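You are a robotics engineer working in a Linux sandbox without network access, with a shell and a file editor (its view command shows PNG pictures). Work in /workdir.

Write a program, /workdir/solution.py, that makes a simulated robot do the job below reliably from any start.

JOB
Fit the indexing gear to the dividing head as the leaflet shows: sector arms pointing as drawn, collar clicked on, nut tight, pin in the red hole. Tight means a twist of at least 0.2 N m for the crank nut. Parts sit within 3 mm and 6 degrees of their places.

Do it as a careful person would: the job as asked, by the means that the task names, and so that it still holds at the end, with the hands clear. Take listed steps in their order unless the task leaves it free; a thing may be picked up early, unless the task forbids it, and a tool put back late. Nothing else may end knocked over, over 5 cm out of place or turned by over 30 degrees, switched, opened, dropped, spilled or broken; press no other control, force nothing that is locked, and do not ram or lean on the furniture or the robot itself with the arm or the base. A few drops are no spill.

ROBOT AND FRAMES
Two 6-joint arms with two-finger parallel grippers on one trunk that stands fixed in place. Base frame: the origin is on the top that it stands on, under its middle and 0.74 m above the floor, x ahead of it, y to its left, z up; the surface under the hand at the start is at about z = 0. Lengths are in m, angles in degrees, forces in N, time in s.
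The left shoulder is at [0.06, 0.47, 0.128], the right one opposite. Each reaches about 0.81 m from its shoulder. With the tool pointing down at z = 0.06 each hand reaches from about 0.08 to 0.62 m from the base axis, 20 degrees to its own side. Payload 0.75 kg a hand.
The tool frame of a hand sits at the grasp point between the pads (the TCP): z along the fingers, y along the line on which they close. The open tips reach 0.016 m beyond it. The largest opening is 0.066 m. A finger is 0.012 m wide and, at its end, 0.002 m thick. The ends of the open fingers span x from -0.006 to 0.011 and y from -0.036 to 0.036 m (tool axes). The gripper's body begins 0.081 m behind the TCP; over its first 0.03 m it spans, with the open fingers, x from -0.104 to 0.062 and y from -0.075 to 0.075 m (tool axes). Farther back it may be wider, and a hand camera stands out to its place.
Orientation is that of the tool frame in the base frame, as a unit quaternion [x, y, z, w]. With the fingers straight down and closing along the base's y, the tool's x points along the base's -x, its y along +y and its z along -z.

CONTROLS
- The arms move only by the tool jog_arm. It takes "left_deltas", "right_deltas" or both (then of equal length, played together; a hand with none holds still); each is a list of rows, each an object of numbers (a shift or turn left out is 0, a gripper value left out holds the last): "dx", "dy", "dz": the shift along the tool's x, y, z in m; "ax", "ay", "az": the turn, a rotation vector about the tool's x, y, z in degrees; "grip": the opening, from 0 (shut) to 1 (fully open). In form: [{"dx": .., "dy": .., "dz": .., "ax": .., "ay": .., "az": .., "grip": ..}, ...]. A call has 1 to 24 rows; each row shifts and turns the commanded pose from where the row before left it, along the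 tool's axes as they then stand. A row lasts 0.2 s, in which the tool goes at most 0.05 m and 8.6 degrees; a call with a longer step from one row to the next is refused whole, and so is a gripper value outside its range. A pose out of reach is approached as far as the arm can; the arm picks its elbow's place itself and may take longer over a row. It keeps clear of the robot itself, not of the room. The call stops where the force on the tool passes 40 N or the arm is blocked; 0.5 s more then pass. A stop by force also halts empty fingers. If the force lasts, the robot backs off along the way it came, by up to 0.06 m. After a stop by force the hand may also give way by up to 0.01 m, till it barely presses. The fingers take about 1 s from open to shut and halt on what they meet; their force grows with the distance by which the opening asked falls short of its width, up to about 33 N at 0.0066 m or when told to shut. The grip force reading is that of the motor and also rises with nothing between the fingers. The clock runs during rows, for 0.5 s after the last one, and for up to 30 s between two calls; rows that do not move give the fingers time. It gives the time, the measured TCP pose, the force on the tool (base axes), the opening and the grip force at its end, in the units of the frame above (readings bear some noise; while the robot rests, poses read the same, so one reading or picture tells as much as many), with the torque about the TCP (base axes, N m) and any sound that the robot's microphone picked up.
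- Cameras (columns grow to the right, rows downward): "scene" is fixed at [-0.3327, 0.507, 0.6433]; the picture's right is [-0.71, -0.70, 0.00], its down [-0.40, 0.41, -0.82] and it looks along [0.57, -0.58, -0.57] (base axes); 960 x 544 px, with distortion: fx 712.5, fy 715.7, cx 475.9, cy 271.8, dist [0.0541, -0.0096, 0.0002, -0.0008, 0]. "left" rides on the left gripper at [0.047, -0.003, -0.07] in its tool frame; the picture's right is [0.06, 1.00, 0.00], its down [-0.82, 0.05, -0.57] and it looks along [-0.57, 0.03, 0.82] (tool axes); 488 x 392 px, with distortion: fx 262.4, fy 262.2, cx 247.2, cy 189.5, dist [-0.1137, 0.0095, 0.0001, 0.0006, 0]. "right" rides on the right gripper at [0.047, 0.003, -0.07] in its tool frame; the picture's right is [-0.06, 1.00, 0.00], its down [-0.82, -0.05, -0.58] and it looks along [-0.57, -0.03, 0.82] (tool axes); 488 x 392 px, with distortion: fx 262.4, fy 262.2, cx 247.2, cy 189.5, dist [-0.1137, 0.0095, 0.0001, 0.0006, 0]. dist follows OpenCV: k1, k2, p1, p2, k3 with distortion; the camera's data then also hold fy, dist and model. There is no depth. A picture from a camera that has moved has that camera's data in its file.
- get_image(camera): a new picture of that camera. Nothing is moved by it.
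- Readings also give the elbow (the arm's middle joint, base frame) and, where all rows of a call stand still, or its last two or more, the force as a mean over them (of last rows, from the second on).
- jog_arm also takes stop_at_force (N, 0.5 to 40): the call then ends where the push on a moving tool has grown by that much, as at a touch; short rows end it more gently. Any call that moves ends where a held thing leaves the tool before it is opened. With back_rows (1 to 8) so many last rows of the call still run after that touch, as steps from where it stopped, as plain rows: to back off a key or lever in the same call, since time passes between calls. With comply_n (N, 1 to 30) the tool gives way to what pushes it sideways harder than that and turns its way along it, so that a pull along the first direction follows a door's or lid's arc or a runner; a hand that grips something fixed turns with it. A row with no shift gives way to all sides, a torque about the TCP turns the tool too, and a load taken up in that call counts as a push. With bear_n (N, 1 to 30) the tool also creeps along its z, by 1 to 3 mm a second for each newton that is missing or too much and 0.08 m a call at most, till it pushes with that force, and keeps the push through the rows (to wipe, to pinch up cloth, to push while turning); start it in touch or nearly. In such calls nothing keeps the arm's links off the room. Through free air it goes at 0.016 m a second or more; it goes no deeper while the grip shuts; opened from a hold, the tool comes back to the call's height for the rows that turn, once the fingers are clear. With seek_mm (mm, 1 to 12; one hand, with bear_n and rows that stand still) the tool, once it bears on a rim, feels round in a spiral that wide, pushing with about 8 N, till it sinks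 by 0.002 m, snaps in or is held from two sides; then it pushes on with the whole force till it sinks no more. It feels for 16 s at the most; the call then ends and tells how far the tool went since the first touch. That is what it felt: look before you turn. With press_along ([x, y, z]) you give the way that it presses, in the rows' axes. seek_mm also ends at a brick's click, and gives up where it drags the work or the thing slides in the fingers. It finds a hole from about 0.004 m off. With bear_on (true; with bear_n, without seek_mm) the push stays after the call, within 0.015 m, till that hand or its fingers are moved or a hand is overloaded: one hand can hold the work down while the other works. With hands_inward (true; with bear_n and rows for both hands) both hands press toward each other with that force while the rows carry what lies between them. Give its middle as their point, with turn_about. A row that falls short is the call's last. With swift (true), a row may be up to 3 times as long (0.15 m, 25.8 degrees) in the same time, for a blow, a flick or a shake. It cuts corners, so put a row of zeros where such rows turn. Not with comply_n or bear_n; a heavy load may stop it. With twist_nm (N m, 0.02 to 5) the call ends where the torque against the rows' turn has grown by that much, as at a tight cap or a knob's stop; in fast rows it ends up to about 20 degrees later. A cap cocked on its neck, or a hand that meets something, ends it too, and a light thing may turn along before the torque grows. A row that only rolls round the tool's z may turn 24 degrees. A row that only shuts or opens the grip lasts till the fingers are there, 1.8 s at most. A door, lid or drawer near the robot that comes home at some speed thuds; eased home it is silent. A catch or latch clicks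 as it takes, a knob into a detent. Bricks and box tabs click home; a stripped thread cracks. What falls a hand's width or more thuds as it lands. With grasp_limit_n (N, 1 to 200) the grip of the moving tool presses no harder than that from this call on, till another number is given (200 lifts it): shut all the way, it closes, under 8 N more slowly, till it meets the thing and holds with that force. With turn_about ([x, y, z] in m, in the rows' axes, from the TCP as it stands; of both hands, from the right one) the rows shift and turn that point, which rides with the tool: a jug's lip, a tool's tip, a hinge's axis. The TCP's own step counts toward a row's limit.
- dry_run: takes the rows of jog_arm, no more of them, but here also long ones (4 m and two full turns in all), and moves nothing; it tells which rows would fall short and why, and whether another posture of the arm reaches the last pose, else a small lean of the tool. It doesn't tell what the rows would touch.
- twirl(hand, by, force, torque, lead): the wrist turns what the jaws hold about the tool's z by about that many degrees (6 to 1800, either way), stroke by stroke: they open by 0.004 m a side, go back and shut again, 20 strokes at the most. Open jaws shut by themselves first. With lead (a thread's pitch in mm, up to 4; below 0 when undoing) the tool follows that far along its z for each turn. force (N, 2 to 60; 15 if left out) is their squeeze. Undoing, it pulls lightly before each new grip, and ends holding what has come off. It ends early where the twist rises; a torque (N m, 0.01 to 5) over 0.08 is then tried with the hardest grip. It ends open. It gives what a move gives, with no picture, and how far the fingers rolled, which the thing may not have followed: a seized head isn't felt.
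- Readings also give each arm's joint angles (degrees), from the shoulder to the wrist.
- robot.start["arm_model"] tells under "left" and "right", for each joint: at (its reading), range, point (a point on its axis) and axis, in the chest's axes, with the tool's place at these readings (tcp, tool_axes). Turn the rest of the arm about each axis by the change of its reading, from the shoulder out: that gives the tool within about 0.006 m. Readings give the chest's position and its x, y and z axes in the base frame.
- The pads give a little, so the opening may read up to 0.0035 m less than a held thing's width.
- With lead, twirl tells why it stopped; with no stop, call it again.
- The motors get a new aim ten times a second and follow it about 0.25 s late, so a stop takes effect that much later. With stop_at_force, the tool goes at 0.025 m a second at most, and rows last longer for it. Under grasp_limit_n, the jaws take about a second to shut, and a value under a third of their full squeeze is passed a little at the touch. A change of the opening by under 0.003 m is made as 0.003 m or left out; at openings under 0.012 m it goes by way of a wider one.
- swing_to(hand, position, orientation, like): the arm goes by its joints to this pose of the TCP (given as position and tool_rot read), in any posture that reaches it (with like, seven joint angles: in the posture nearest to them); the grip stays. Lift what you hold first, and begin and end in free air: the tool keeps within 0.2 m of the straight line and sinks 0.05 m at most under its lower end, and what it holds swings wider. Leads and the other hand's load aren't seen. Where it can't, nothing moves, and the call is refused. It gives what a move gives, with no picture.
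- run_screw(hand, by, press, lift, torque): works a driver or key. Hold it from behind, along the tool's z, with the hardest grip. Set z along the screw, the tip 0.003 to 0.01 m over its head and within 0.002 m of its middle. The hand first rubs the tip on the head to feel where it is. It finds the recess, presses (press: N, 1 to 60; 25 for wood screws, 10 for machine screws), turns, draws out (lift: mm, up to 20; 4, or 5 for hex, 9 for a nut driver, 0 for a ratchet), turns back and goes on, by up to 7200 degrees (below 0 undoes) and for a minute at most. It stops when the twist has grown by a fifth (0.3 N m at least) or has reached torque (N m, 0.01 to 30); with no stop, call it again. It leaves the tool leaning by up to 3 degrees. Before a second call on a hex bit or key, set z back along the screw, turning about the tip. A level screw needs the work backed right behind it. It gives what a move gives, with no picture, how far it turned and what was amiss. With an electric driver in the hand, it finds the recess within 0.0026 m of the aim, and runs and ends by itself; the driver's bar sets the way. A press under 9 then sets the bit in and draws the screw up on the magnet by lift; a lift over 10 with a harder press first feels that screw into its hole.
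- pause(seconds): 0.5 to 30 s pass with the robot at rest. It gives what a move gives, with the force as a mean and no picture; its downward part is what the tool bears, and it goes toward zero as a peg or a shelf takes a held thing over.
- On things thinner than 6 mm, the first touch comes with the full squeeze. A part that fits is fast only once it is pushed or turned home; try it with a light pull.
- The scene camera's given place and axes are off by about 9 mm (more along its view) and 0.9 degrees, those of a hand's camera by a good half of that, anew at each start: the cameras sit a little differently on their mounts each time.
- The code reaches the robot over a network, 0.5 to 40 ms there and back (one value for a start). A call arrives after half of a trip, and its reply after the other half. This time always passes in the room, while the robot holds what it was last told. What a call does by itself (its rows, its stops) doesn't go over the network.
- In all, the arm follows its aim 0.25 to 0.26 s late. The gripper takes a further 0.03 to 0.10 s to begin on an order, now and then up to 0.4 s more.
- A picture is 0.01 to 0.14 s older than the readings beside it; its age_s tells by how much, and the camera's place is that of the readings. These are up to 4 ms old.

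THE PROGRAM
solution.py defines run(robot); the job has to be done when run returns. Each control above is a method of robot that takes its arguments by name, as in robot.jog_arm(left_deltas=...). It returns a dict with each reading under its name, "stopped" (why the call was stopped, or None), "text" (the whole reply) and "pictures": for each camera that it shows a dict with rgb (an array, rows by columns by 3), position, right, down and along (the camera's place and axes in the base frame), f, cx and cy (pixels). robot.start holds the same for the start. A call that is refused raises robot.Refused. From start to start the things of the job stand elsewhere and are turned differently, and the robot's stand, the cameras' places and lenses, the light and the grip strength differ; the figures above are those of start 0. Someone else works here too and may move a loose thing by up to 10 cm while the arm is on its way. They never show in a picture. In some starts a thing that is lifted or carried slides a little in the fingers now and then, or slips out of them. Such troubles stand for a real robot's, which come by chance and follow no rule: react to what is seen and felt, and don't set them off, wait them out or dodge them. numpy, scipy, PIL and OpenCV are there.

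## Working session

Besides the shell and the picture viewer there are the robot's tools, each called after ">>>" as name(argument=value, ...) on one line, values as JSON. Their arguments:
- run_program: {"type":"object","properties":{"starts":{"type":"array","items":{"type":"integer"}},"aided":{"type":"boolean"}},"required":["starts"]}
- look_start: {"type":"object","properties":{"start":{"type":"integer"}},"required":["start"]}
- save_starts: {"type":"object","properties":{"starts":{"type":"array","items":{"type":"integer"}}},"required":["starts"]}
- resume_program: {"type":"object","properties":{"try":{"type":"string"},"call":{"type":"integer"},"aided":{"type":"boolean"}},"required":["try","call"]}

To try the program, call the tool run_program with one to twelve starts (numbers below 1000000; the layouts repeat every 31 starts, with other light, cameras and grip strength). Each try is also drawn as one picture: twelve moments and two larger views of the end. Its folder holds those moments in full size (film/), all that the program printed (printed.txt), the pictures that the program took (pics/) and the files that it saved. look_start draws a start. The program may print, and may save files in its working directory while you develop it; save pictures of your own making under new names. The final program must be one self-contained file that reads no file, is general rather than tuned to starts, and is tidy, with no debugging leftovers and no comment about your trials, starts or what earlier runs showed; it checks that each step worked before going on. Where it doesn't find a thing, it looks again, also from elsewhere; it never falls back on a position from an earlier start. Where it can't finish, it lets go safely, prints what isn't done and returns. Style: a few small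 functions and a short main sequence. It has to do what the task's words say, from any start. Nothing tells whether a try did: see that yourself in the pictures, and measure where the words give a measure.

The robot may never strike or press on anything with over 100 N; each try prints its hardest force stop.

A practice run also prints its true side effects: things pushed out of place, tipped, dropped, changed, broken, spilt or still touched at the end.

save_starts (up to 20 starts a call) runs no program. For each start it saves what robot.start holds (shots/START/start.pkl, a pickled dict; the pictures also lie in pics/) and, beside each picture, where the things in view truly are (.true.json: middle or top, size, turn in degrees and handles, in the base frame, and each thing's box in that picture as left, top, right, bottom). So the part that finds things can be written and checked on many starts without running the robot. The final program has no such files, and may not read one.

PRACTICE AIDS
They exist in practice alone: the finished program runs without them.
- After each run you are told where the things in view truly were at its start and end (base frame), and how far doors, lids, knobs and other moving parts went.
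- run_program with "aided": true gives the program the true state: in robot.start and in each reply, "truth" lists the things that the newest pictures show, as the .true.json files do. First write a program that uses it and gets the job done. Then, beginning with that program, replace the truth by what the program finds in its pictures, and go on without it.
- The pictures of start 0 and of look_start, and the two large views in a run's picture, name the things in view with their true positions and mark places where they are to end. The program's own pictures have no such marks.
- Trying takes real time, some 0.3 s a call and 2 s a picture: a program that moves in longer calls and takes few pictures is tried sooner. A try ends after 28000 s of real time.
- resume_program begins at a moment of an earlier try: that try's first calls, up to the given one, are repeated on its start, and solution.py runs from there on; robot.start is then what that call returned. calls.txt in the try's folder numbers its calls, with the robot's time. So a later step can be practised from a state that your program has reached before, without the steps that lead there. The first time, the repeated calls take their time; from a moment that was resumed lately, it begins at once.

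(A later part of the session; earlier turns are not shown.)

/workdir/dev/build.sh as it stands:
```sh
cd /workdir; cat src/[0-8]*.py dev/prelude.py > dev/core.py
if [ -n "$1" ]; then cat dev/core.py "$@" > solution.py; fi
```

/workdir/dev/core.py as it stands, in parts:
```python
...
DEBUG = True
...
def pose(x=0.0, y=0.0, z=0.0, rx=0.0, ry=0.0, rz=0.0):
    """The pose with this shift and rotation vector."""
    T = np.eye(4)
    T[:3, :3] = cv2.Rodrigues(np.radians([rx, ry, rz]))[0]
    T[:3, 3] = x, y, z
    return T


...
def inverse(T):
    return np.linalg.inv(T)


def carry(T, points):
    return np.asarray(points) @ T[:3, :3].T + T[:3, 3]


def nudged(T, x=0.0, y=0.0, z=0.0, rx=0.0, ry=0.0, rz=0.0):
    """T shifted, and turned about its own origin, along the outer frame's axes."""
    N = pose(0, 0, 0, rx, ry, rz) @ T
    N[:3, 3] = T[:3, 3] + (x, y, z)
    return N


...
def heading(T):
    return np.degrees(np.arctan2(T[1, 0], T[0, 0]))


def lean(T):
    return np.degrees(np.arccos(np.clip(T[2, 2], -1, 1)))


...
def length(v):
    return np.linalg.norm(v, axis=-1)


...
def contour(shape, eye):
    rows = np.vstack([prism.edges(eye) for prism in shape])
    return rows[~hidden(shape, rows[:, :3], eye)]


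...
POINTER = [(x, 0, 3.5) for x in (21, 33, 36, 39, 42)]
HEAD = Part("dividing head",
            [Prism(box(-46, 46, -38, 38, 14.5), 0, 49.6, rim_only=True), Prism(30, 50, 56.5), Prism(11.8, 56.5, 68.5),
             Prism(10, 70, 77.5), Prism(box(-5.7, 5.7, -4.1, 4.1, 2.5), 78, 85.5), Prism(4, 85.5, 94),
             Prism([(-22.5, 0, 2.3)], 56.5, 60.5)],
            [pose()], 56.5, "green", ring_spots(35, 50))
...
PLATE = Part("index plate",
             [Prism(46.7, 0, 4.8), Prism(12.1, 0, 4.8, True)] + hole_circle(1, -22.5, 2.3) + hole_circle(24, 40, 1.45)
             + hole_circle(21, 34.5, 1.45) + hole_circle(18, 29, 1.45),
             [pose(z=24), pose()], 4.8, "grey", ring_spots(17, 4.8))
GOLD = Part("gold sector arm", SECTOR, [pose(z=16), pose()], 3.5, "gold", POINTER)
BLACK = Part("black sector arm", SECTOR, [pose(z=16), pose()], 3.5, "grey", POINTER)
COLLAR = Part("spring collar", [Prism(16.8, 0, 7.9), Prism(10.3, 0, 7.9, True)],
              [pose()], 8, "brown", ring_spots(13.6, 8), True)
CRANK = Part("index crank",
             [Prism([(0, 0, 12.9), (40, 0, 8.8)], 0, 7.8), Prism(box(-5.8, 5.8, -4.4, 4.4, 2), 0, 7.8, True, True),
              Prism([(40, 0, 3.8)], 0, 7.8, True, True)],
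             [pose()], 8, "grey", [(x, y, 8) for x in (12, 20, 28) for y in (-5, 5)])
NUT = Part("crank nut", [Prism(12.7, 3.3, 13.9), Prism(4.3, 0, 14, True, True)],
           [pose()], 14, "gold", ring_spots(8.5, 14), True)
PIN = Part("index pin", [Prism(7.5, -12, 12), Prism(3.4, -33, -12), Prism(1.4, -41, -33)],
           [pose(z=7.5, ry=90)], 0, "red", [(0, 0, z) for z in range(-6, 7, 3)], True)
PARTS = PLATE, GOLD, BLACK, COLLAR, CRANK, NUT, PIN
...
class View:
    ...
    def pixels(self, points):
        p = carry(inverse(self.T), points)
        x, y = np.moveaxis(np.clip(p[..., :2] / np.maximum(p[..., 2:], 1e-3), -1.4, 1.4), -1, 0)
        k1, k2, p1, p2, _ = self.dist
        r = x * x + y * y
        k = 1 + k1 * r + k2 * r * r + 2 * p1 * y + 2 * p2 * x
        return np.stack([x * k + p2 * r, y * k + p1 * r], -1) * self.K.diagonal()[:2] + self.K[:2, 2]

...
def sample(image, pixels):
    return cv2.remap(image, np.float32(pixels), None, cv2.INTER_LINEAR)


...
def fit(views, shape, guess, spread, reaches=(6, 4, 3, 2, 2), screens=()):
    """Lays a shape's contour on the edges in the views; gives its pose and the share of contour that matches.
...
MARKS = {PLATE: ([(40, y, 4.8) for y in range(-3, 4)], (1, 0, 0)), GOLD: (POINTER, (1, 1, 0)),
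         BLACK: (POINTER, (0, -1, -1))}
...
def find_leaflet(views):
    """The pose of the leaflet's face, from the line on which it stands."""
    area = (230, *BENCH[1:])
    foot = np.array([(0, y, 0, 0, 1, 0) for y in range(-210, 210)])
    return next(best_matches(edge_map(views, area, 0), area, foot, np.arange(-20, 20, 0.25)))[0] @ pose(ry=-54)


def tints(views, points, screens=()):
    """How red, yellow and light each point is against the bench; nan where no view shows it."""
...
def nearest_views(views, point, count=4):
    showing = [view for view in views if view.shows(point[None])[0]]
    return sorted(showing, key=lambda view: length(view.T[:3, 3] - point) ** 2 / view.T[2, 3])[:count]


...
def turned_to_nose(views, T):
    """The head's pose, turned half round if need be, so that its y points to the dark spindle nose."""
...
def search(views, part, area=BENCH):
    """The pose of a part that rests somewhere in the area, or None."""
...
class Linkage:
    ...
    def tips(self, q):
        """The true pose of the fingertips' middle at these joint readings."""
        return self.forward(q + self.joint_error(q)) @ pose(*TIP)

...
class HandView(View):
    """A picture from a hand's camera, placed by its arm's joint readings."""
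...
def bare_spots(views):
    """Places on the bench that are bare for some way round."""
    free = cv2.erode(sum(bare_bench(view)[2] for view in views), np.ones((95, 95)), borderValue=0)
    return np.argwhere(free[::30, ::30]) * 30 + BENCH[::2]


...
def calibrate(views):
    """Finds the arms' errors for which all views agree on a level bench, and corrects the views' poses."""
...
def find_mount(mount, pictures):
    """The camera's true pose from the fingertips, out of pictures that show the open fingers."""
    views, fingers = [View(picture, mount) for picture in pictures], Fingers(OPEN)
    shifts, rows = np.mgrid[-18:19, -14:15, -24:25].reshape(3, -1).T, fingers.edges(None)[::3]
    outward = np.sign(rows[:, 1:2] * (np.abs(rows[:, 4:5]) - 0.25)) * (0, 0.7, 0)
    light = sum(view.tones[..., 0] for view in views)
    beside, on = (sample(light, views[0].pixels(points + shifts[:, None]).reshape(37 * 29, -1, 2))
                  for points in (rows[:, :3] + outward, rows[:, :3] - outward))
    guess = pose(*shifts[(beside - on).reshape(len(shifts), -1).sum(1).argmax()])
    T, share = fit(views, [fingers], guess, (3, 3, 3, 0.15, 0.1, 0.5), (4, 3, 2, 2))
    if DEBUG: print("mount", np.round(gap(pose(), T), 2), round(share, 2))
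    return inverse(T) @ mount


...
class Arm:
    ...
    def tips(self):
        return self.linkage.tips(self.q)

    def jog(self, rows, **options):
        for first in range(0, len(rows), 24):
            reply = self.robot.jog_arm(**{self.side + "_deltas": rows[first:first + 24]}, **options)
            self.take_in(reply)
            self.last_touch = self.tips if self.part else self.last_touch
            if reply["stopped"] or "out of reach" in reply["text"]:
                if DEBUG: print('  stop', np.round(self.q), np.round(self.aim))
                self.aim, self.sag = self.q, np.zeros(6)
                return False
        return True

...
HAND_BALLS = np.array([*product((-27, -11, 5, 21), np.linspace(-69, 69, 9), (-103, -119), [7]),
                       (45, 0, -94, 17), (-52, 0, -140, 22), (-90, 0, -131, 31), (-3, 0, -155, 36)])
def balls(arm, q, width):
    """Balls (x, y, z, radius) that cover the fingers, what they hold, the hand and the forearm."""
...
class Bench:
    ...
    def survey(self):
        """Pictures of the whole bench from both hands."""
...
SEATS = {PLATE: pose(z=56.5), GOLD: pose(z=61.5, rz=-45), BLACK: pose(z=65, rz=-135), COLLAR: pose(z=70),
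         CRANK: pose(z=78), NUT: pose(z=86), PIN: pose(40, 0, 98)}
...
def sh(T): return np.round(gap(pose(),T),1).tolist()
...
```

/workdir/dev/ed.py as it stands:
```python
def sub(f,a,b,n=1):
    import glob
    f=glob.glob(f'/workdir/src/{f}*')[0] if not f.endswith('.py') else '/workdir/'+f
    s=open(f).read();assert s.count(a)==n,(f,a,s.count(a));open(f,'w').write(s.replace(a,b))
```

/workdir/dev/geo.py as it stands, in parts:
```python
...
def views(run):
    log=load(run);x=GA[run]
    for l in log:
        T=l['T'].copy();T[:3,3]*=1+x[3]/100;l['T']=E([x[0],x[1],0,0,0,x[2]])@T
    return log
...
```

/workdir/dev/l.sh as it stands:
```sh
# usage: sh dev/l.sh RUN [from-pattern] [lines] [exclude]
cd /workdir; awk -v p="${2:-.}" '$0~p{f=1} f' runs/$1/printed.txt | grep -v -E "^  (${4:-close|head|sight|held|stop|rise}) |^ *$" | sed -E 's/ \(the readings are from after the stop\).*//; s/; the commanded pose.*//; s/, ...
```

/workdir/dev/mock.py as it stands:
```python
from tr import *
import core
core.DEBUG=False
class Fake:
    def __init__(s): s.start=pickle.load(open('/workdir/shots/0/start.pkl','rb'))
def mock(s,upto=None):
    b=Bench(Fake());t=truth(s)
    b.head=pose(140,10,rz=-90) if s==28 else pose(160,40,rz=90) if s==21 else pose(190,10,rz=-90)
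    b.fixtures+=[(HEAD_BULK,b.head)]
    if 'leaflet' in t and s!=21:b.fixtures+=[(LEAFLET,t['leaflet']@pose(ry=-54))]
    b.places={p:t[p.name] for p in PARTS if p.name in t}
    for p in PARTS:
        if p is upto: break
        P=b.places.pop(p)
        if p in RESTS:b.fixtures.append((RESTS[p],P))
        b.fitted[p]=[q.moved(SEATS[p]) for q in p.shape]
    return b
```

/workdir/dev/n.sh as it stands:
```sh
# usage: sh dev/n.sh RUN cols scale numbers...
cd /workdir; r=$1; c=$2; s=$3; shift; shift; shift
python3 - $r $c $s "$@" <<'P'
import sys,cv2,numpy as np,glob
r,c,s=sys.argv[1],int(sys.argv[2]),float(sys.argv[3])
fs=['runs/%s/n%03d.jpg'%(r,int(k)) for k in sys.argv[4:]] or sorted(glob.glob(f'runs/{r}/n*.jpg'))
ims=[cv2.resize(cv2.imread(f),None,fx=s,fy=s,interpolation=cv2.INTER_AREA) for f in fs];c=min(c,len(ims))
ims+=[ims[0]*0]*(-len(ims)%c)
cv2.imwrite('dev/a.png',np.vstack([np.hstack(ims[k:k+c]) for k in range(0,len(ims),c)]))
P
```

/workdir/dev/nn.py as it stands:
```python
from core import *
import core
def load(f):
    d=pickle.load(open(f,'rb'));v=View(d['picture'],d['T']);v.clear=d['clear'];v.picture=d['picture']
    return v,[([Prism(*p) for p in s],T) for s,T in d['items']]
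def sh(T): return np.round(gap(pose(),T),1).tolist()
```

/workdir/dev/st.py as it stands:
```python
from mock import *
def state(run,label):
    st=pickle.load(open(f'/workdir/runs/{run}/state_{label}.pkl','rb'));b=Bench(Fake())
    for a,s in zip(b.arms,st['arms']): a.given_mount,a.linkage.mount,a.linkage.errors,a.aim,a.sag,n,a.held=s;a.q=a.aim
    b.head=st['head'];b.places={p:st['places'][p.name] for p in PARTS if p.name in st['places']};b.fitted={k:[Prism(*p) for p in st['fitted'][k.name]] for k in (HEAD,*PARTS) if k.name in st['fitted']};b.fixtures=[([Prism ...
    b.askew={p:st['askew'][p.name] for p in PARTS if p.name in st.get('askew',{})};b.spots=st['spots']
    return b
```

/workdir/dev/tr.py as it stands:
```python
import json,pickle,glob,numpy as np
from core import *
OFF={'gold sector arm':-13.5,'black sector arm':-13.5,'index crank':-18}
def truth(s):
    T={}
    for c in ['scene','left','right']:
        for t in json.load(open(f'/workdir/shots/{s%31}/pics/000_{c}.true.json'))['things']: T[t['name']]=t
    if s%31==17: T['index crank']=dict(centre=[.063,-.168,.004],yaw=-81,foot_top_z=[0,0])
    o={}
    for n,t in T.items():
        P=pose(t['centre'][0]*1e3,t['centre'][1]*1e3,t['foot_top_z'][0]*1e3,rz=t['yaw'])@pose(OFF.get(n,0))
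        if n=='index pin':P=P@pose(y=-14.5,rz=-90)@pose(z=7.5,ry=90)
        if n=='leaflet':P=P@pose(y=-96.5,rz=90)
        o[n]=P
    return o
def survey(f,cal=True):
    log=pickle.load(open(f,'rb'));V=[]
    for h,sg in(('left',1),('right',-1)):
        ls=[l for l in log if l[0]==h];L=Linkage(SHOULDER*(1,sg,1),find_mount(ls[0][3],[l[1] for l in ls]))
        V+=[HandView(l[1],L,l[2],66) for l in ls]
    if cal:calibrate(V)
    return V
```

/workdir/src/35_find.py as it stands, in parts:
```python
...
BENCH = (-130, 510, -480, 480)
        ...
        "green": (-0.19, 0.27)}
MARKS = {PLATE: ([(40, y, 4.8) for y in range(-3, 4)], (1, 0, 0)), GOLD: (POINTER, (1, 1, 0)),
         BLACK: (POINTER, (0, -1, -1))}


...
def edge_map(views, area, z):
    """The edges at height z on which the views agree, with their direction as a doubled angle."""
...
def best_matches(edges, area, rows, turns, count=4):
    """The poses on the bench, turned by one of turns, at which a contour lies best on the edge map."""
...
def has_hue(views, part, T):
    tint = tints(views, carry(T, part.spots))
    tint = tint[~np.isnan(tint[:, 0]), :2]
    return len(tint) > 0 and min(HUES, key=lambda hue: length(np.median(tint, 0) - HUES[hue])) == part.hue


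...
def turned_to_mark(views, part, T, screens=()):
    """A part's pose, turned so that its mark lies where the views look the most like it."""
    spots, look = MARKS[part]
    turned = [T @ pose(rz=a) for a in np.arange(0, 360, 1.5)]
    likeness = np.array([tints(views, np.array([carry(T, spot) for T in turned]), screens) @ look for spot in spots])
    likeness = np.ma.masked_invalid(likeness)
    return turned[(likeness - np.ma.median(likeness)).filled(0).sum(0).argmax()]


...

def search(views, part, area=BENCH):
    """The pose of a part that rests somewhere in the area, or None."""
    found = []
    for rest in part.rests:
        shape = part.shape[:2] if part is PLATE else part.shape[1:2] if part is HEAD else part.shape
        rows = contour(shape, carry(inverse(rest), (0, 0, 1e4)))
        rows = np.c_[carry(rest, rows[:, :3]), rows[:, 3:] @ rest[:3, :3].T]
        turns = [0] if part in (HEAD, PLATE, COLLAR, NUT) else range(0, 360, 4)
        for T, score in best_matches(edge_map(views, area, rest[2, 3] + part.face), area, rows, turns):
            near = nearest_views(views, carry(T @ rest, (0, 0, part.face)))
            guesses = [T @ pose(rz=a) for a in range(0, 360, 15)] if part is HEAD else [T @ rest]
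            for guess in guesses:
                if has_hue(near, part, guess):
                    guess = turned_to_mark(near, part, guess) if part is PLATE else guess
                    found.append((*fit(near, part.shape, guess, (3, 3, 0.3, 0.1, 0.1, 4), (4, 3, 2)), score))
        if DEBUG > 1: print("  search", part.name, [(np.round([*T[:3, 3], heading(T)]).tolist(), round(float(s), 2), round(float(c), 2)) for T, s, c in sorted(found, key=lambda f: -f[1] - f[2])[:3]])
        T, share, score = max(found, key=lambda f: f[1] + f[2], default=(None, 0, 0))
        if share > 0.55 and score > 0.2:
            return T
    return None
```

```bash
cd /workdir && cat > /tmp/t.py <<'E'
from st import *
import re,glob
b=state('038_start12','6');a=b.arms[1]
for f in sorted(glob.glob('runs/03[4-8]*/printed.txt')):
    L=open(f).read().split('\n');seen=set()
    for l,m in zip(L,L[1:]):
        if 'out of reach' in l and m.startswith('  stop'):
            q=np.array(re.findall(r'-?\d+',m),float)[6:]
            key=tuple(np.round(q/8))
            if key in seen: continue
            seen.add(key);a=b.arms['right hand' in l];B=balls(a,q,27)
            d=length(B[:,:2]-a.linkage.shoulder[:2])-B[:,3];k=d.argmin()
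            print(f[5:16],l[l.find('('):][:90],q,a.linkage.tips(q)[:3,3],k,len(HAND_BALLS),B[k],round(d[k]))
E
./py /tmp/t.py; cat > /tmp/t2.py <<'E'
from tr import *
import core,time;core.DEBUG=2
V=survey('runs/038_start14/survey.pkl');t=time.time()
print(search(V,HEAD),time.time()-t)
E
/usr/bin/time -v ./py /tmp/t2.py 2>&1 | grep -E -v "^\s" | cut -c1-250; sh dev/n.sh 038_start19 4 0.7 25 32 35 39
```

```text
036_start10 (row 3: the arm would meet the robot's body; short by 0.003 m and 3.0 degrees) [ 92.  29.  84. -30.  70. -83.] [154.9   5.9  58. ] 91 76 [  54.9 -324.6  390.4   22. ] 123
038_start12 (row 2: the arm would meet the robot's body; short by 0.006 m and 0.0 degrees) [  10.  -11.  154.   39.   46. -119.] [ 212.8 -349.4   -0.5] 90 76 [  50.7 -471.6  376.8   32. ] -23
038_start12 (row 2: the arm would meet the robot's body; short by 0.006 m and 0.0 degrees) [  10.  -11.  156.   42.   44. -121.] [ 207.6 -347.1   -5.3] 90 76 [  49.  -471.9  375.6   32. ] -21
038_start12 (row 2: the arm would meet the robot's body; short by 0.005 m and 0.0 degrees) [  10.  -12.  155.   41.   45. -119.] [ 212.8 -346.6    0.6] 90 76 [  45.6 -472.5  376.    32. ] -17
038_start15 (row 7: joint 6 at its end (1 is at the shoulder); short by 0.001 m and 5.0 degrees) [ -75.   27.   75.    4.   78. -181.] [195.6  -4.4  91.4] 91 76 [ 95.3 338.4 395.3  22. ] 114
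038_start15 (row 3: joint 6 at its end (1 is at the shoulder); short by 0.002 m and 6.0 degrees) [ -75.   27.   75.    3.   78. -208.] [193.5  -4.6  91.3] 91 76 [ 95.3 338.4 395.3  22. ] 114
bash: line 336: /usr/bin/time: No such file or directory
```

View /workdir/dev/a.png

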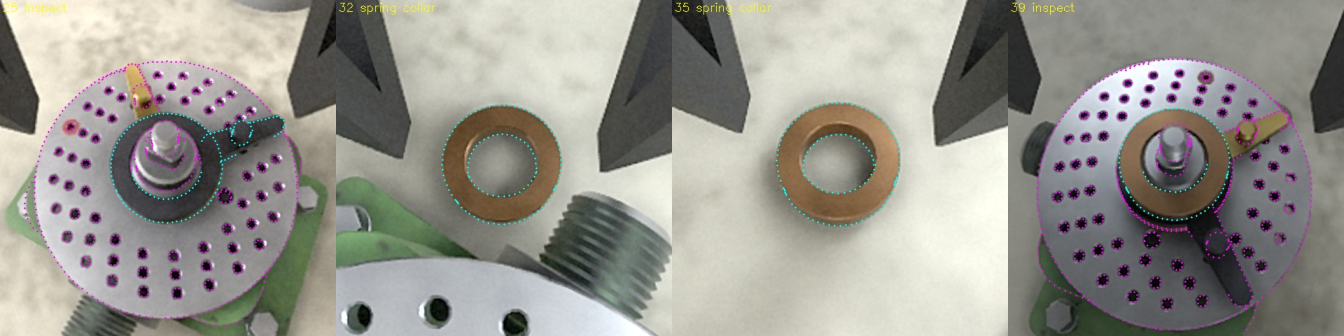

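```bash
cd /workdir && ./py /tmp/t2.py 2>&1 | cut -c1-250; grep -n -E "close|sight|held" runs/038_start19/printed.txt | sed -n '12,30p' | cut -c1-90; cat > /tmp/t.py <<'E'
from nn import *
ims=[]
for n in (27,28,33,36):
    v,it=load('runs/038_start19/n%03d.pkl'%n);u=v.pixels(carry(it[0][1],(0,0,6)));x,y=np.int32(u)
    ims.append(cv2.resize(v.rgb[y-60:y+60,x-60:x+60,::-1][::-1,::-1],None,fx=3,fy=3,interpolation=cv2.INTER_CUBIC))
cv2.imwrite('dev/a.png',np.hstack(ims))
E
./py /tmp/t.py; grep -n heard runs/038_start19/printed.txt | cut -c1-100
```

```text
mount [-0.3  1.  -7.3 -0.1 -0.   0.5] 0.98
mount [-2.5 -4.  10.  -0.   0.  -0.2] 0.98
calibrate 22684 0.2931694685898477 [-0.29, -0.31, 0.44, 0.76, 1.05, 2.43, 0.12, 0.05, -0.06, -0.07, 0.31, 0.39, 0.38, 0.28, 0.0, -0.87, -0.44, 0.27, 2.33, 1.78, 0.08, 0.11, -0.07, -0.02, 0.1, 0.11, -0.31, -0.08, -0.04, -0.0]
  search dividing head [([184.0, 12.0, -0.0, -90.0], 0.8, 0.69), ([184.0, 12.0, -0.0, 90.0], 0.8, 0.69), ([184.0, 12.0, 0.0, 94.0], 0.61, 0.69)]
[[ -0.    1.   -0.  184.4]
 [ -1.   -0.    0.   12. ]
 [  0.    0.    1.   -0.1]
 [  0.    0.    0.    1. ]] 3.685046672821045
28:  sight 11
36:  close 15 [ 0.4  0.6 -0.   0.1  0.1 -0.4] 0.72
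37:  close 16 [-0.2  0.1 -0.1  0.1  0.  -0.1] 0.78
38:  close 17 [ 0.2 -0.2 -0.  -0.   0.  -0.1] 0.74
40:  held [ 0.1  1.4  0.1  0.2 -0.   0.7] 0.8 36.6
41:  held [-0.1 -0.   0.1 -0.   0.  -0. ] 0.82 36.6
43:  sight 18
57:  close 26 [ 0.5  0.3  0.1  0.  -0.  -0.3] 0.97
58:  close 27 [ 0.1  0.4  0.1  0.1 -0.1 -0. ] 0.97
59:  close 28 [-0.2 -0.4  0.1  0.  -0.  -0.4] 0.95
61:  held [ 0.1  0.4 -0.2  0.2 -0.1 -0.2] 0.97 32.6
62:   [221 jog_arm] stopped in row 11 (left hand): the held thing left the tool; the comma
69:  close 31 [ 0.5  0.2 -0.  -0.1 -0.  -0.2] 0.98
70:  close 32 [-0.1  0.2 -0.1 -0.1  0.1 -0.5] 0.93
71:  close 33 [-0.1  0.1 -0.  -0.1  0.  -0.6] 0.88
76:  close 34 [ 0.4  0.4  0.2 -0.  -0.1  0.5] 0.96
77:  close 35 [-0.4  0.   0.2 -0.1 -0.1  0.2] 0.97
78:  close 36 [ 0.   0.3  0.2 -0.  -0.   0.3] 0.98
80:  held [-0.2 -0.1 -0.2  0.1 -0.2 -0.3] 0.96 32.6
```

View /workdir/dev/a.png

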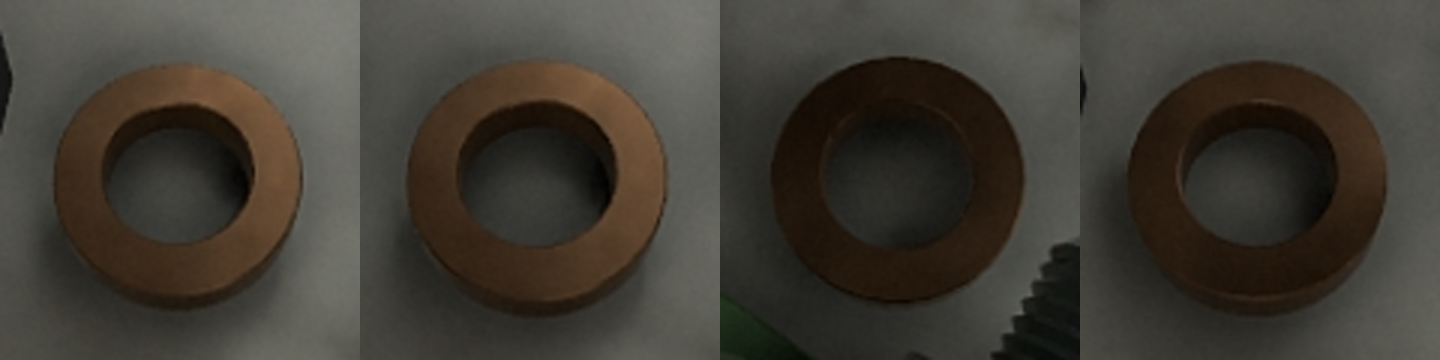

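```bash
cd /workdir && cat > /tmp/t2.py <<'E'
from tr import *
import core,time,resource,sys
def m(l): print(l,resource.getrusage(resource.RUSAGE_SELF).ru_maxrss//1024,round(time.process_time()))
core.DEBUG=0
m('start');V=survey('runs/038_start14/survey.pkl',False);m('mount');calibrate(V);m('cal')
h=search(V,HEAD);m('head');turned_to_nose(V,h);find_leaflet(V);bare_spots(V);m('spots')
for p in PARTS: T=search(V,p);m(p.name+str(T is not None))
E
./py /tmp/t2.py; dmesg 2>/dev/null | tail -3; cat /sys/fs/cgroup/memory.events 2>/dev/null; grep -c "left the tool" runs/038*/printed.txt | tr '\n' ' '; python3 - <<'E'
import glob,re,numpy as np
for f in sorted(glob.glob('/workdir/runs/03[2-8]*/printed.txt')):
    prev=None
    for l in open(f):
        if l.startswith('take'): part=l[5:18];k=0
        if l.startswith('  held'):
            v=np.array(l[l.find('[')+1:l.find(']')].split(),float);k+=1
            if np.abs(v[[0,2]]).max()>(1.8 if k==1 else .7) or np.abs(v[3:5]).max()>1.5 or float(l.split()[-2])<.6 and 'pin' not in part: print(f[14:25],part,k,l.strip())
E
```

```text
start 93 0
mount 343 1
cal 359 20
head 359 24
spots 359 28
index plateTrue 359 30
gold sector armTrue 359 33
black sector armTrue 359 36
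spring collarTrue 359 38
index crankTrue 359 41
crank nutTrue 359 43
index pinTrue 359 45
runs/038_start12/printed.txt:0 runs/038_start13/printed.txt:1 runs/038_start14/printed.txt:0 runs/038_start15/printed.txt:1 runs/038_start16/printed.txt:0 runs/038_start17/printed.txt:2 runs/038_start18/printed.txt:1 runs/038_start19/printed.txt:1 runs/038_start20/printed.txt:0 runs/038_start21/printed.txt:0 runs/038_start22/printed.txt:0 runs/038_start23/printed.txt:0 036_start4/ index plate l 2 held [0.9 0.1 1.5 1.2 1.1 0.9] 0.55 35.7
036_start9/ gold sector a 1 held [ 2.8  0.5  0.  -0.3 -0.  -0.8] 0.79 36.9
038_start16 index pin rig 2 held [ 0.4 -0.3  1.1 -0.2  0.2  1.4] 0.69 14.4
038_start17 index plate l 1 held [ 0.8  0.3  0.2  0.1  0.4 -1. ] 0.11 36.0
038_start20 index pin rig 1 held [-0.1 -1.8  0.1 -1.6  0.1 -3.1] 0.52 14.3
038_start21 gold sector a 1 held [ 2.9  1.8  0.1  0.   0.1 -3. ] 0.81 36.8
038_start21 black sector  1 held [-2.   1.3 -0.2 -0.  -0.5 -2.2] 0.79 36.8
```

```bash
cd /workdir && sh dev/l.sh 038_start15 "MARK s" 90 | grep -v -E "inspect|peek|peck 0|come down" | cut -c1-150; echo;  sh dev/l.sh 038_start20 "MARK s" 190 | grep -B3 -A2 " N$" | cut -c1-150
```

```text
MARK surveyed 51
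take index plate left [-58.3 21.2 98.5 3.9 61.4 10. ] 0 32.5
MARK 1 90
take gold right [ 71.2 13.9 111.4 -4.7 53.8 -26.7] 0 23.0
MARK 2 130
take black right [ 75.9 1.4 129.2 -4.7 48.7 -111.5] 0 10.1
MARK 3 182
take spring collar left [-80.4 11. 119.6 3.8 50.6 -3.2] 0 26.3
 [233 jog_arm] heard: snap
MARK 4 255
take index crank right [ 58.3 40.5 69. -4.7 69.3 -97.9] 0 33.4
MARK 5 303
take crank nut left [-106.1 -6. 141.7 3.8 45.7 0.4] 0 37.9
 [433 jog_arm] stopped in row 23 (left hand): the held thing left the tool
 twist [-0.01,0.04,0.03,0.02,0.08,0.02,0.09] 0.3 89.5
 [442 jog_arm]  61 N
 [443 jog_arm]  48 N
the left arm was stopped on its way
 [459 jog_arm] stopped in row 3 (left hand): the torque grew by the amount asked
 twist [0.3,0.33,0.34,0.1,0.2,0.25,0.23] 1.7 89.4
 [471 jog_arm] stopped in row 14 (left hand): the torque grew by the amount asked
 [473 jog_arm] left hand out of reach,approached as far as the arm can: row 7 (row 7: joint 6 at its end (1 is at the shoulder); short by 0.001 m and 
 [476 jog_arm] stopped in row 10 (left hand): the torque grew by the amount asked
 [478 jog_arm] left hand out of reach,approached as far as the arm can: row 3 (row 3: joint 6 at its end (1 is at the shoulder); short by 0.002 m and 
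 probe 30.9 [True,True,False]
MARK 6 511
take index pin right [ 52.6 22.7 100.4 -4.8 55.9 -3.3] 0 62.7
 lay down [350,-270,7.5,-46.7,80.9,46.7]
take index pin right [ 41.9 28.7 95.2 -14.1 81.6 165.7] 28 48.4
 peck 1 4.5 [0.2 0.8 3.4]
 peck 2 4.5 [0.4 0.5 3.3]
 peck 3 4.5 [0.3 0.4 3.3]
 peck 4 4.5 [-0.4 -0.2 3.5]
 peck 5 4.5 [-0.2 -0. 3.6]
 peck 6 4.5 [-0.4 0.9 3.4]
 peck 7 4.5 [-0.6 -0.5 3.3]
 peck 8 4.5 [0.4 1. 5.6]
 peck 9 4.5 [-0.3 -0.3 2.8]
MARK 7 671
OK

 peck 5 21 [ 0.3 -0.8 20.7]
 peck 6 21 [-0.9 1.9 18.9]
 peck 0 4.5 [-0.5 0.8 4.6]
 [637 jog_arm]  40 N
the right arm was stopped on its way
 inspect index pin [70,71] [-0.4,1.1,0.8,-1.9,-0.3,-0] 0.75    cra(190,-8,82|-89,0) pin(191,-30,83|-89,1)  nut(190,10,93|-89,0)
```

```bash
cd /workdir && grep -A9 "433 jog" runs/038_start15/printed.txt | cut -c1-260; sed -n '428,445p' runs/038_start15/calls.txt | tr '\n' ';'; echo; grep -B14 -A3 "637 jog" runs/038_start20/printed.txt | cut -c1-200;  sh dev/l.sh 038_start18 "left the tool" 9; grep -B6 "left the tool" runs/038_start18/printed.txt | cut -c1-100;  grep -B6 "left the tool" runs/038_start13/printed.txt | cut -c1-100; grep -A4 "peck 9" runs/038_start15/printed.txt | cut -c1-200
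```

```text
   [433 jog_arm] stopped in row 23 (left hand): the held thing left the tool; the commanded pose is now the measured one
  stop [-74.  27.  75.   5.  77. 119.] [-75.  25.  73.   4.  81. 130.]
   twist [-0.01, 0.04, 0.03, 0.02, 0.08, 0.02, 0.09] 0.3 89.5
   [442 jog_arm] stopped in row 20 (left hand): the force on the tool passed its limit at 61 N (the readings are from after the stop); the commanded pose is now the measured one
  stop [-73.  27.  76.   7.  82.   7.] [ -74.   27.   75.    5.   77. -130.]
   [443 jog_arm] stopped in row 5 (left hand): the force on the tool passed its limit at 48 N (the readings are from after the stop); the commanded pose is now the measured one
  stop [-72.  27.  76.   6.  81.   8.] [-75.  28.  75.   3.  78.   5.]
the left arm was stopped on its way
  rise [ 0.4 -0.2  1.7]
  head [ 0.   0.   0.4  0.  -0.2 -0. ] 0.87
428 808.1 s jog_arm;429 809.3 s jog_arm;430 810.4 s jog_arm;431 817.0 s jog_arm;432 825.9 s jog_arm;433 831.6 s jog_arm;434 832.5 s jog_arm;435 833.5 s jog_arm;436 834.4 s jog_arm;437 835.3 s jog_arm;438 836.3 s jog_arm;439 837.2 s jog_arm;440 838.1 s jog_arm;441 839.7 s jog_arm;442 844.2 s jog_arm;443 845.8 s jog_arm;444 847.2 s jog_arm;445 848.7 s jog_arm;
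  close 68 [ 0.2 -0.4  0.   0.  -0.  -0.1] 0.85
  rise [ 2.  -0.6  0.5]
  held [-0.1 -1.8  0.1 -1.6  0.1 -3.1] 0.52 14.3
  held [-0.  -0.4  0.   0.   0.   0.3] 0.53 14.3
  head [ 0.6 -0.7  0.3  0.1  0.2  0.2] 0.83
  sight 69
   peck 0 21 [ 0.2  0.  20.7]
   peck 1 21 [-1.2  1.1 19.1]
   peck 2 21 [ 0.1 -1.1 20.8]
   peck 3 21 [ 1.4  0.2 20.8]
   peck 4 21 [ 0.  -0.8 20.6]
   peck 5 21 [ 0.3 -0.8 20.7]
   peck 6 21 [-0.9  1.9 18.9]
   peck 0 4.5 [-0.5  0.8  4.6]
   [637 jog_arm] stopped in row 5 (right hand): the force on the tool passed its limit at 40 N (the readings are from after the stop); the commanded pose is now the measured one
  stop [ 55.  49.  57.  47. 114.  55.] [ 55.  47.  59.  45. 115.  56.]
the right arm was stopped on its way
  rise [-0.2 -0.9  0.7]
 [470 jog_arm] stopped in row 10 (left hand): the held thing left the tool
 probe 21.8 [True,True,False]
 inspect crank nut [53,54] [-0.1,0.6,-0.3,0.8,-0.1,0] 0.94    cra(190,-8,82|-91,0)  nut(190,10,93|-31,0)
 inspect gold [55,56] [-0.2,-0.1,0,0,-0,-0.7] 0.74    cra(190,-8,82|-91,0)  nut(190,10,93|-31,0)
 inspect black [57,58] [-0.5,0.4,0,-0,-0,-0.5] 0.73    cra(190,-8,82|-91,0)  nut(190,10,93|-31,0)
 inspect index crank [59,60] [-0.4,0,0,-0,-0,-0.9] 0.86    cra(190,-8,82|-91,0)  nut(190,10,93|-31,0)
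MARK 6 503
take index pin right [ 67.2 27.4 93.4 -10.3 55. -26.8] 9 2.0
 lay down [380,-180,7.5,23.5,87.8,-23.5]
  inspect crank nut [51, 52] [-0.1, 0.4, 7.2, -0.5, 0.7, -0.0] 0.9 pla(190,10,59|-90,0) gol(180,1,67
   [453 jog_arm] stopped in row 10 (left hand): the torque grew by the amount asked; the commanded p
  stop [-74.  27.  76.   2.  80. -12.] [-74.  26.  76.   2.  79. 130.]
   twist [0.07, 0.29, 0.31, 0.33, 0.21, 0.3, 0.25] 1.8 88.4
   [465 jog_arm] stopped in row 20 (left hand): the torque grew by the amount asked; the commanded p
  stop [-74.  27.  76.   2.  81. -15.] [-74.  27.  76.   2.  80.   1.]
   [470 jog_arm] stopped in row 10 (left hand): the held thing left the tool; the commanded pose is 
take black sector arm right [ 39.1  11.4 115.1   0.9  51.3 167.5] 0 10.5
  close 15 [ 0.9  0.1 -0.1  0.2 -0.1 -0.4] 0.62
  close 16 [-0.1 -0.1 -0.1  0.2 -0.2  0.1] 0.63
  close 17 [-0.2  0.1 -0.2  0.2 -0.1  0. ] 0.69
  rise [-0.5 -0.5  0.3]
  held [ 0.1  0.4  0.4 -0.1  0.4  0.1] 0.63 36.7
   [166 jog_arm] stopped in row 3 (right hand): the held thing left the tool; the commanded pose is 
   peck 9 4.5 [-0.3 -0.3  2.8]
  rise [-1.6 -0.3 -0.1]
  head [ 0.3 -0.1  0.1 -0.1  0.   0.1] 0.86
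  head [ 0.1 -0.7  0.2 -0.   0.3  0.1] 0.88
  inspect index pin [71, 72] [-0.3, -1.0, 0.2, 0.6, -0.7, -0.0] 0.63 pla(190,10,59|-91,0) gol(180,1,67|-136,0) bla(180,20,71|134,0) cra(189,-8,82|-92,0) pin(188,-30,83|141,1) col(190,10,74|48,0) nut(1
```

```bash
cd /workdir && W=130 sh dev/l.sh 038_start15 "MARK 5" 9; sed -n '325,433p' runs/038_start15/calls.txt | awk '{printf "%s%.1f ", ($4=="jog_arm"?"":"I"), $2-p; p=$2}'; cat > /tmp/t.py <<'E'
from st import *
b=state('038_start15','6');a=b.arms[0]
for q in ([-74,27,75,5,77,119],[-75,25,73,4,81,130],[-73,27,76,7,82,7],[-75,28,75,3,78,5]):
    q=np.array(q,float);T=a.linkage.tips(q)@pose(-3.5);print(sh(inverse(b.head)@T),180-lean(T))
E
echo; ./py /tmp/t.py
```

```text
MARK 5 303
take crank nut left [-106.1 -6. 141.7 3.8 45.7 0.4] 0 37.9
 peek 48 [0.4,-0,6.8,-0.1,-0,120] [([0.19,0.01,0.1],-60,0,[0.093,0.107])]
 inspect crank nut [49,50] [0.1,0.2,7.4,0.4,0.2,-0] 0.87    cra(190,-8,82|-90,1)  nut(190,10,100|-60,0)
 [433 jog_arm] stopped in row 23 (left hand): the held thing left the tool
 twist [-0.01,0.04,0.03,0.02,0.08,0.02,0.09] 0.3 89.5
 [442 jog_arm]  61 N
 [443 jog_arm]  48 N
the left arm was stopped on its way
534.1 I0.0 2.9 1.1 1.1 1.2 1.3 1.5 1.4 I0.0 1.5 1.5 2.0 1.3 1.2 I0.0 4.4 I0.1 2.1 1.0 2.3 1.9 1.6 1.1 1.1 5.4 5.3 5.5 0.9 1.1 5.4 3.1 1.4 1.1 1.1 1.2 1.1 5.5 5.3 5.4 1.0 1.1 5.4 3.2 1.1 1.2 1.1 5.4 5.3 5.3 1.0 1.1 5.3 3.2 1.1 1.2 1.1 1.1 1.2 5.3 5.4 5.3 0.9 1.2 5.4 3.1 1.2 1.5 5.4 5.3 5.4 0.9 1.1 5.4 3.1 1.3 5.4 5.3 5.4 0.9 1.1 5.4 3.1 1.2 5.4 5.4 5.3 0.9 1.2 5.3 3.1 1.2 1.1 1.3 5.4 5.4 5.3 0.9 1.2 5.3 3.1 1.2 1.1 1.1 1.2 1.1 6.6 8.9 5.7 
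[2.9, 15.4, 93.6, -140.0, -112.1, -3.8] 2.2667381960326907
[1.7, 2.3, 120.5, 151.2, 97.5, 3.3] 1.953954548305802
[-24.6, 23.2, 89.3, 15.4, -174.7, -3.8] 5.126588751872617
[3.2, -0.9, 85.0, -17.0, 179.1, -0.7] 0.7813957175526696
```

```bash
cd /workdir
cat > /tmp/t.py <<'E'
from nn import *
import re,glob,time
R={GOLD:[],BLACK:[],PLATE:[]}
for f in sorted(glob.glob('runs/03[5-8]*/printed.txt')):
    for l in open(f):
        m=re.match(r'  inspect (gold sector arm|black sector arm|index plate) \[(\d+), (\d+)\] (\[.*?\]) ([\d.]+) (.*)',l)
        if not m: continue
        part={p.name:p for p in PARTS}[m[1]]
        key={GOLD:'gol',BLACK:'bla',CRANK:'cra',PLATE:'pla'}[part];t=re.search(key+r'\((.*?)\|(-?\d+),(\d+)',m[6])
        L=[load(f[:-11]+'n%03d.pkl'%int(k)) for k in (m[2],m[3])];views=[x[0] for x in L];screens=[L[0][1][1]];head=screens[0][1]
        T=head@SEATS[part] if part is not PLATE else L[0][1][0][1]
        spots, look = MARKS[part]
        turned = [T @ pose(rz=a) for a in np.arange(0, 360, 3)]
        likeness = np.ma.masked_invalid([tints(views, np.array([carry(T, spot) for T in turned]), screens) @ look for spot in spots])
        R[part].append((bool(t),(likeness - np.ma.median(likeness)).filled(0).mean(0).max()))
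for p,r in R.items():
    r=np.array(r);np.set_printoptions(precision=2)
    print(p.name,np.percentile(r[r[:,0]>0,1],[0,5,50,100]),r[r[:,0]==0,1])
E
./py /tmp/t.py
```

```text
gold sector arm [0.37 0.43 0.46 0.52] []
black sector arm [0.36 0.36 0.42 0.5 ] [0.15 0.17 0.21 0.17 0.15 0.16 0.16 0.16]
index plate [0.12 0.18 0.21 0.32] [0.15]
```

```bash
cd /workdir && cat > /tmp/t.py <<'E'
from st import *
b=state('038_start17','surveyed');print({p.name:sh(T) for p,T in b.places.items() if p in (PIN,CRANK)})
log=pickle.load(open('runs/038_start17/survey.pkl','rb'))
V=[HandView(l[1],b.arms[l[0]=='right'].linkage,l[2],66) for l in log];c=np.array([68,-172,8.]);ims=[]
for v in nearest_views(V,c):
    x,y=np.int32(v.pixels(c));ims.append(cv2.warpAffine(v.rgb[...,::-1],np.array([[2.5,0,175-2.5*x],[0,2.5,175-2.5*y]]),(350,350),flags=cv2.INTER_CUBIC))
cv2.imwrite('dev/a.png',np.hstack(ims))
E
./py /tmp/t.py
```

```text
{'index crank': [59.6, -150.4, -0.9, 0.0, 0.0, -80.4], 'index pin': [85.0, -179.3, 8.0, 5.4, 89.9, -5.4]}
```

View /workdir/dev/a.png

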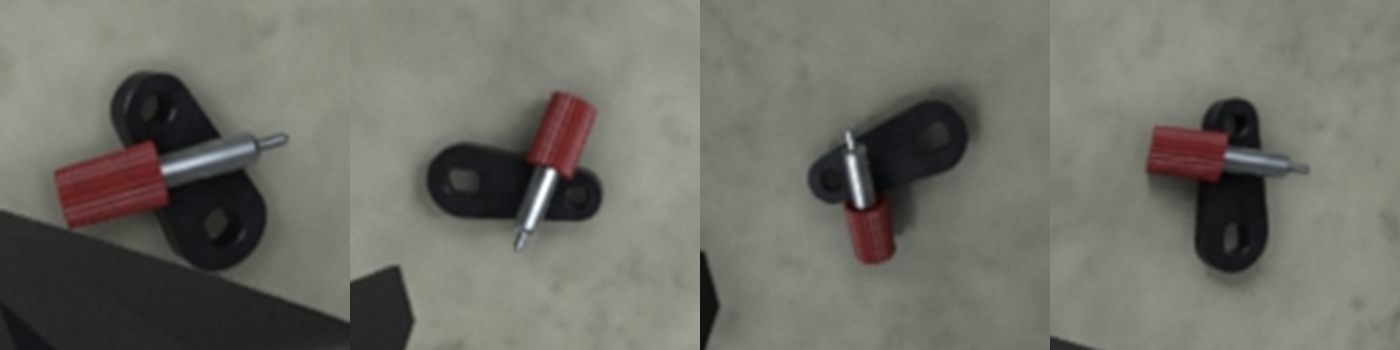

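```bash
cd /workdir && cp -r src src_038 && cat > /tmp/e.py <<'E'
from ed import sub
import re
sub('40','''    beside, on = (sample(light, views[0].pixels(points + shifts[:, None]).reshape(37 * 29, -1, 2))
                  for points in (rows[:, :3] + outward, rows[:, :3] - outward))
    guess = pose(*shifts[(beside - on).reshape(len(shifts), -1).sum(1).argmax()])
''','''    beside, on = (np.vstack([sample(light, views[0].pixels(points + some[:, None])) for some in np.split(shifts, 37)])
                  for points in (rows[:, :3] + outward, rows[:, :3] - outward))
    guess = pose(*shifts[(beside - on).sum(1).argmax()])
''')
sub('35','''MARKS = {PLATE: ([(40, y, 4.8) for y in range(-3, 4)], (1, 0, 0)), GOLD: (POINTER, (1, 1, 0)),
         BLACK: (POINTER, (0, -1, -1))}
''','''# The points that tell how a part is turned, the mix of tints in which they stand out, and by how much at least.
MARKS = {PLATE: ([(40, y, 4.8) for y in range(-3, 4)], (1, 0, 0), 0.04), GOLD: (POINTER, (1, 1, 0), 0.2),
         BLACK: (POINTER, (0, -1, -1), 0.27)}
# How a fallen part may lie if not upright, and at what heights.
UPSETS = {COLLAR: [pose(z=16.8, ry=90)], NUT: [pose(z=14, rx=180), pose(z=12.7, ry=90)],
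          **dict.fromkeys((GOLD, BLACK), [pose(z=6.4, ry=-8.9) @ pose(rx=180)])}
HEIGHTS = (0, 8, 16, 26, 38, 50, 61, 72, 86)
TIPPED = [(0, 0), *(carry(pose(rz=a), (tilt, 0, 0))[:2] for tilt in (15, 35) for a in range(0, 360, 60))]
''')
sub('35','''    """A part's pose, turned so that its mark lies where the views look the most like it."""
    spots, look = MARKS[part]
    turned = [T @ pose(rz=a) for a in np.arange(0, 360, 1.5)]
    likeness = np.array([tints(views, np.array([carry(T, spot) for T in turned]), screens) @ look for spot in spots])
    likeness = np.ma.masked_invalid(likeness)
    return turned[(likeness - np.ma.median(likeness)).filled(0).sum(0).argmax()]
''','''    """Yields a part's pose, turned so that its mark lies where the views show it, if they do."""
    spots, mix, least = MARKS[part]
    turned = [T @ pose(rz=a) for a in np.arange(0, 360, 1.5)]
    tint = np.ma.masked_invalid([tints(views, np.array([carry(T, p) for T in turned]), screens) @ mix for p in spots])
    contrast = (tint - np.ma.median(tint)).filled(0).mean(0)
    if contrast.max() > least:
        yield turned[contrast.argmax()]
''')
s=open('/workdir/src/35_find.py').read();s=s[:s.index('def search(')]+'''def likely_poses(views, part, area, rest):
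    """Poses, resting in this way, at which the views show a part's outline and hue, each with a score."""
    shape = part.shape[:2] if part is PLATE else part.shape[1:2] if part is HEAD else part.shape
    rows = contour(shape, carry(inverse(rest), (0, 0, 1e4)))
    rows = np.c_[carry(rest, rows[:, :3]), rows[:, 3:] @ rest[:3, :3].T]
    turns = [0] if part in (HEAD, PLATE, COLLAR, NUT) and abs(rest[2, 2]) > 0.5 else range(0, 360, 4)
    for T, score in best_matches(edge_map(views, area, np.median(rows[:, 2])), area, rows, turns):
        near = nearest_views(views, (T @ rest)[:3, 3])
        guesses = [T @ pose(rz=a) for a in range(0, 180, 15)] if part is HEAD else [T @ rest]
        for guess in turned_to_mark(near, part, T @ rest) if part is PLATE else guesses:
            if has_hue(near, part, guess):
                yield guess, score


def best(matches):
    return max(matches, key=lambda match: sum(match[1:]))


def fit_tipped(views, part, guess):
    """The best fit of a part that may be tipped any way from the guess."""
    spread = (4, 4, 4, 12, 12, 8)
    T, _ = best(fit(views, part.shape, nudged(guess, 0, 0, 0, *tip), spread, (10, 7, 5, 3)) for tip in TIPPED)
    return fit(views, part.shape, T, spread, (4, 3, 2, 2))


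def search(views, part, area=BENCH, has_fallen=False):
    """The pose of a part that lies somewhere in the area, or None. One that is not at rest must fit clearly better."""
    flat = part.rests + (UPSETS.get(part, []) if has_fallen else [])
    seeds = [seed for rest in flat for seed in likely_poses(views, part, area, rest)]
    found = [(*fit(nearest_views(views, T[:3, 3]), part.shape, T, (3, 3, 0.3, 0.1, 0.1, 4), (4, 3, 2)), score)
             for T, score in seeds]
    if has_fallen:
        raised = [pose(z=z) @ rest for z in HEIGHTS[1:] for rest in flat[len(part.rests) - 1:]]
        seeds += [seed for rest in raised for seed in likely_poses(views, part, area, rest)]
    for T, score in sorted(seeds, key=lambda seed: -seed[1])[:0 if part is HEAD else 6 if has_fallen else 1]:
        found.append((*fit_tipped(nearest_views(views, T[:3, 3]), part, T), score - 0.1))
    if DEBUG > 1: print("  search", part.name, [(np.round([*T[:3, 3], heading(T), lean(T)]).astype(int).tolist(), round(float(s), 2), round(float(c), 2)) for T, s, c in sorted(found, key=lambda f: -f[1] - f[2])[:4]])
    T, share, score = best(found + [(None, 0, 0)])
    return T if share > 0.55 and score > 0.1 else None


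'''
open('/workdir/src/35_find.py','w').write(s)
E
./py /tmp/e.py; sh dev/build.sh; cat > dev/surv.py <<'E'
from st import *
import sys,time
def views_of(run):
    b=state(run,'surveyed');log=pickle.load(open(f'runs/{run}/survey.pkl','rb'))
    return b,[HandView(l[1],b.arms[l[0]=='right'].linkage,l[2],66) for l in log]
if __name__=='__main__':
  for run in sys.argv[1:]:
    b,V=views_of(run);core.DEBUG=2;t=time.time()
    for p in PARTS: search(V,p)
    print(run,time.time()-t)
E
./py dev/surv.py 038_start17 038_start18 | cut -c1-200
```

```text
  search index plate [([206, 204, 24, -34, 0], 0.76, 0.56), ([206, 204, 24, -34, 0], 0.77, 0.46), ([447, 110, 24, -32, 0], 0.27, 0.15), ([60, -148, 0, -53, 0], 0.1, 0.13)]
  search gold sector arm [([241, -210, 16, -103, 0], 0.88, 0.74), ([240, -210, 17, -103, 0], 0.89, 0.64)]
  search black sector arm [([223, -288, 16, -103, 0], 0.72, 0.49), ([223, -288, 16, -103, 1], 0.73, 0.39), ([287, 88, 0, -67, 0], 0.3, 0.37), ([242, -211, 0, -102, 0], 0.29, 0.29)]
  search spring collar [([284, 88, 0, -2, 0], 0.99, 0.67), ([284, 88, 0, -23, 1], 0.98, 0.57)]
  search index crank [([60, -150, -1, -80, 0], 0.75, 0.45), ([60, -150, -2, -80, 2], 0.78, 0.35), ([24, 241, 0, 116, 0], 0.35, 0.31), ([69, -186, 0, 108, 0], 0.39, 0.26)]
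  search crank nut [([25, 239, 0, -2, 0], 0.89, 0.74), ([25, 239, -1, -10, 3], 0.84, 0.64)]
  search index pin [([85, -179, 9, 161, 112], 0.82, 0.32), ([85, -179, 8, -176, 90], 0.58, 0.42)]
038_start17 28.86821746826172
  search index plate [([196, 238, 24, -58, 0], 0.87, 0.53), ([196, 238, 24, -58, 0], 0.87, 0.43), ([193, 22, 24, -150, 0], 0.18, 0.15), ([10, -127, 0, -70, 0], 0.09, 0.13)]
  search gold sector arm [([285, -198, 17, -110, 0], 0.81, 0.75), ([285, -198, 18, -110, 1], 0.84, 0.65)]
  search black sector arm [([258, -273, 17, -110, 0], 0.76, 0.44), ([258, -273, 17, -110, 1], 0.76, 0.34), ([10, -160, 0, -65, 0], 0.29, 0.38), ([291, -199, 0, -109, 0], 0.26, 0.25)]
  search spring collar [([12, -158, -1, -1, 0], 0.99, 0.69), ([11, -158, -2, -10, 1], 0.99, 0.59)]
  search index crank [([184, -147, -1, -125, 0], 0.9, 0.69), ([184, -147, -1, -125, 0], 0.9, 0.59), ([161, -175, 0, 47, 0], 0.4, 0.41), ([272, -61, 0, 83, 0], 0.45, 0.31)]
  search crank nut [([65, 232, 0, -1, 0], 0.89, 0.7), ([65, 233, -1, -12, 4], 0.89, 0.6)]
  search index pin [([276, -54, 9, 178, 89], 0.83, 0.38), ([277, -54, 8, 133, 90], 0.72, 0.48)]
038_start18 27.662813663482666
```

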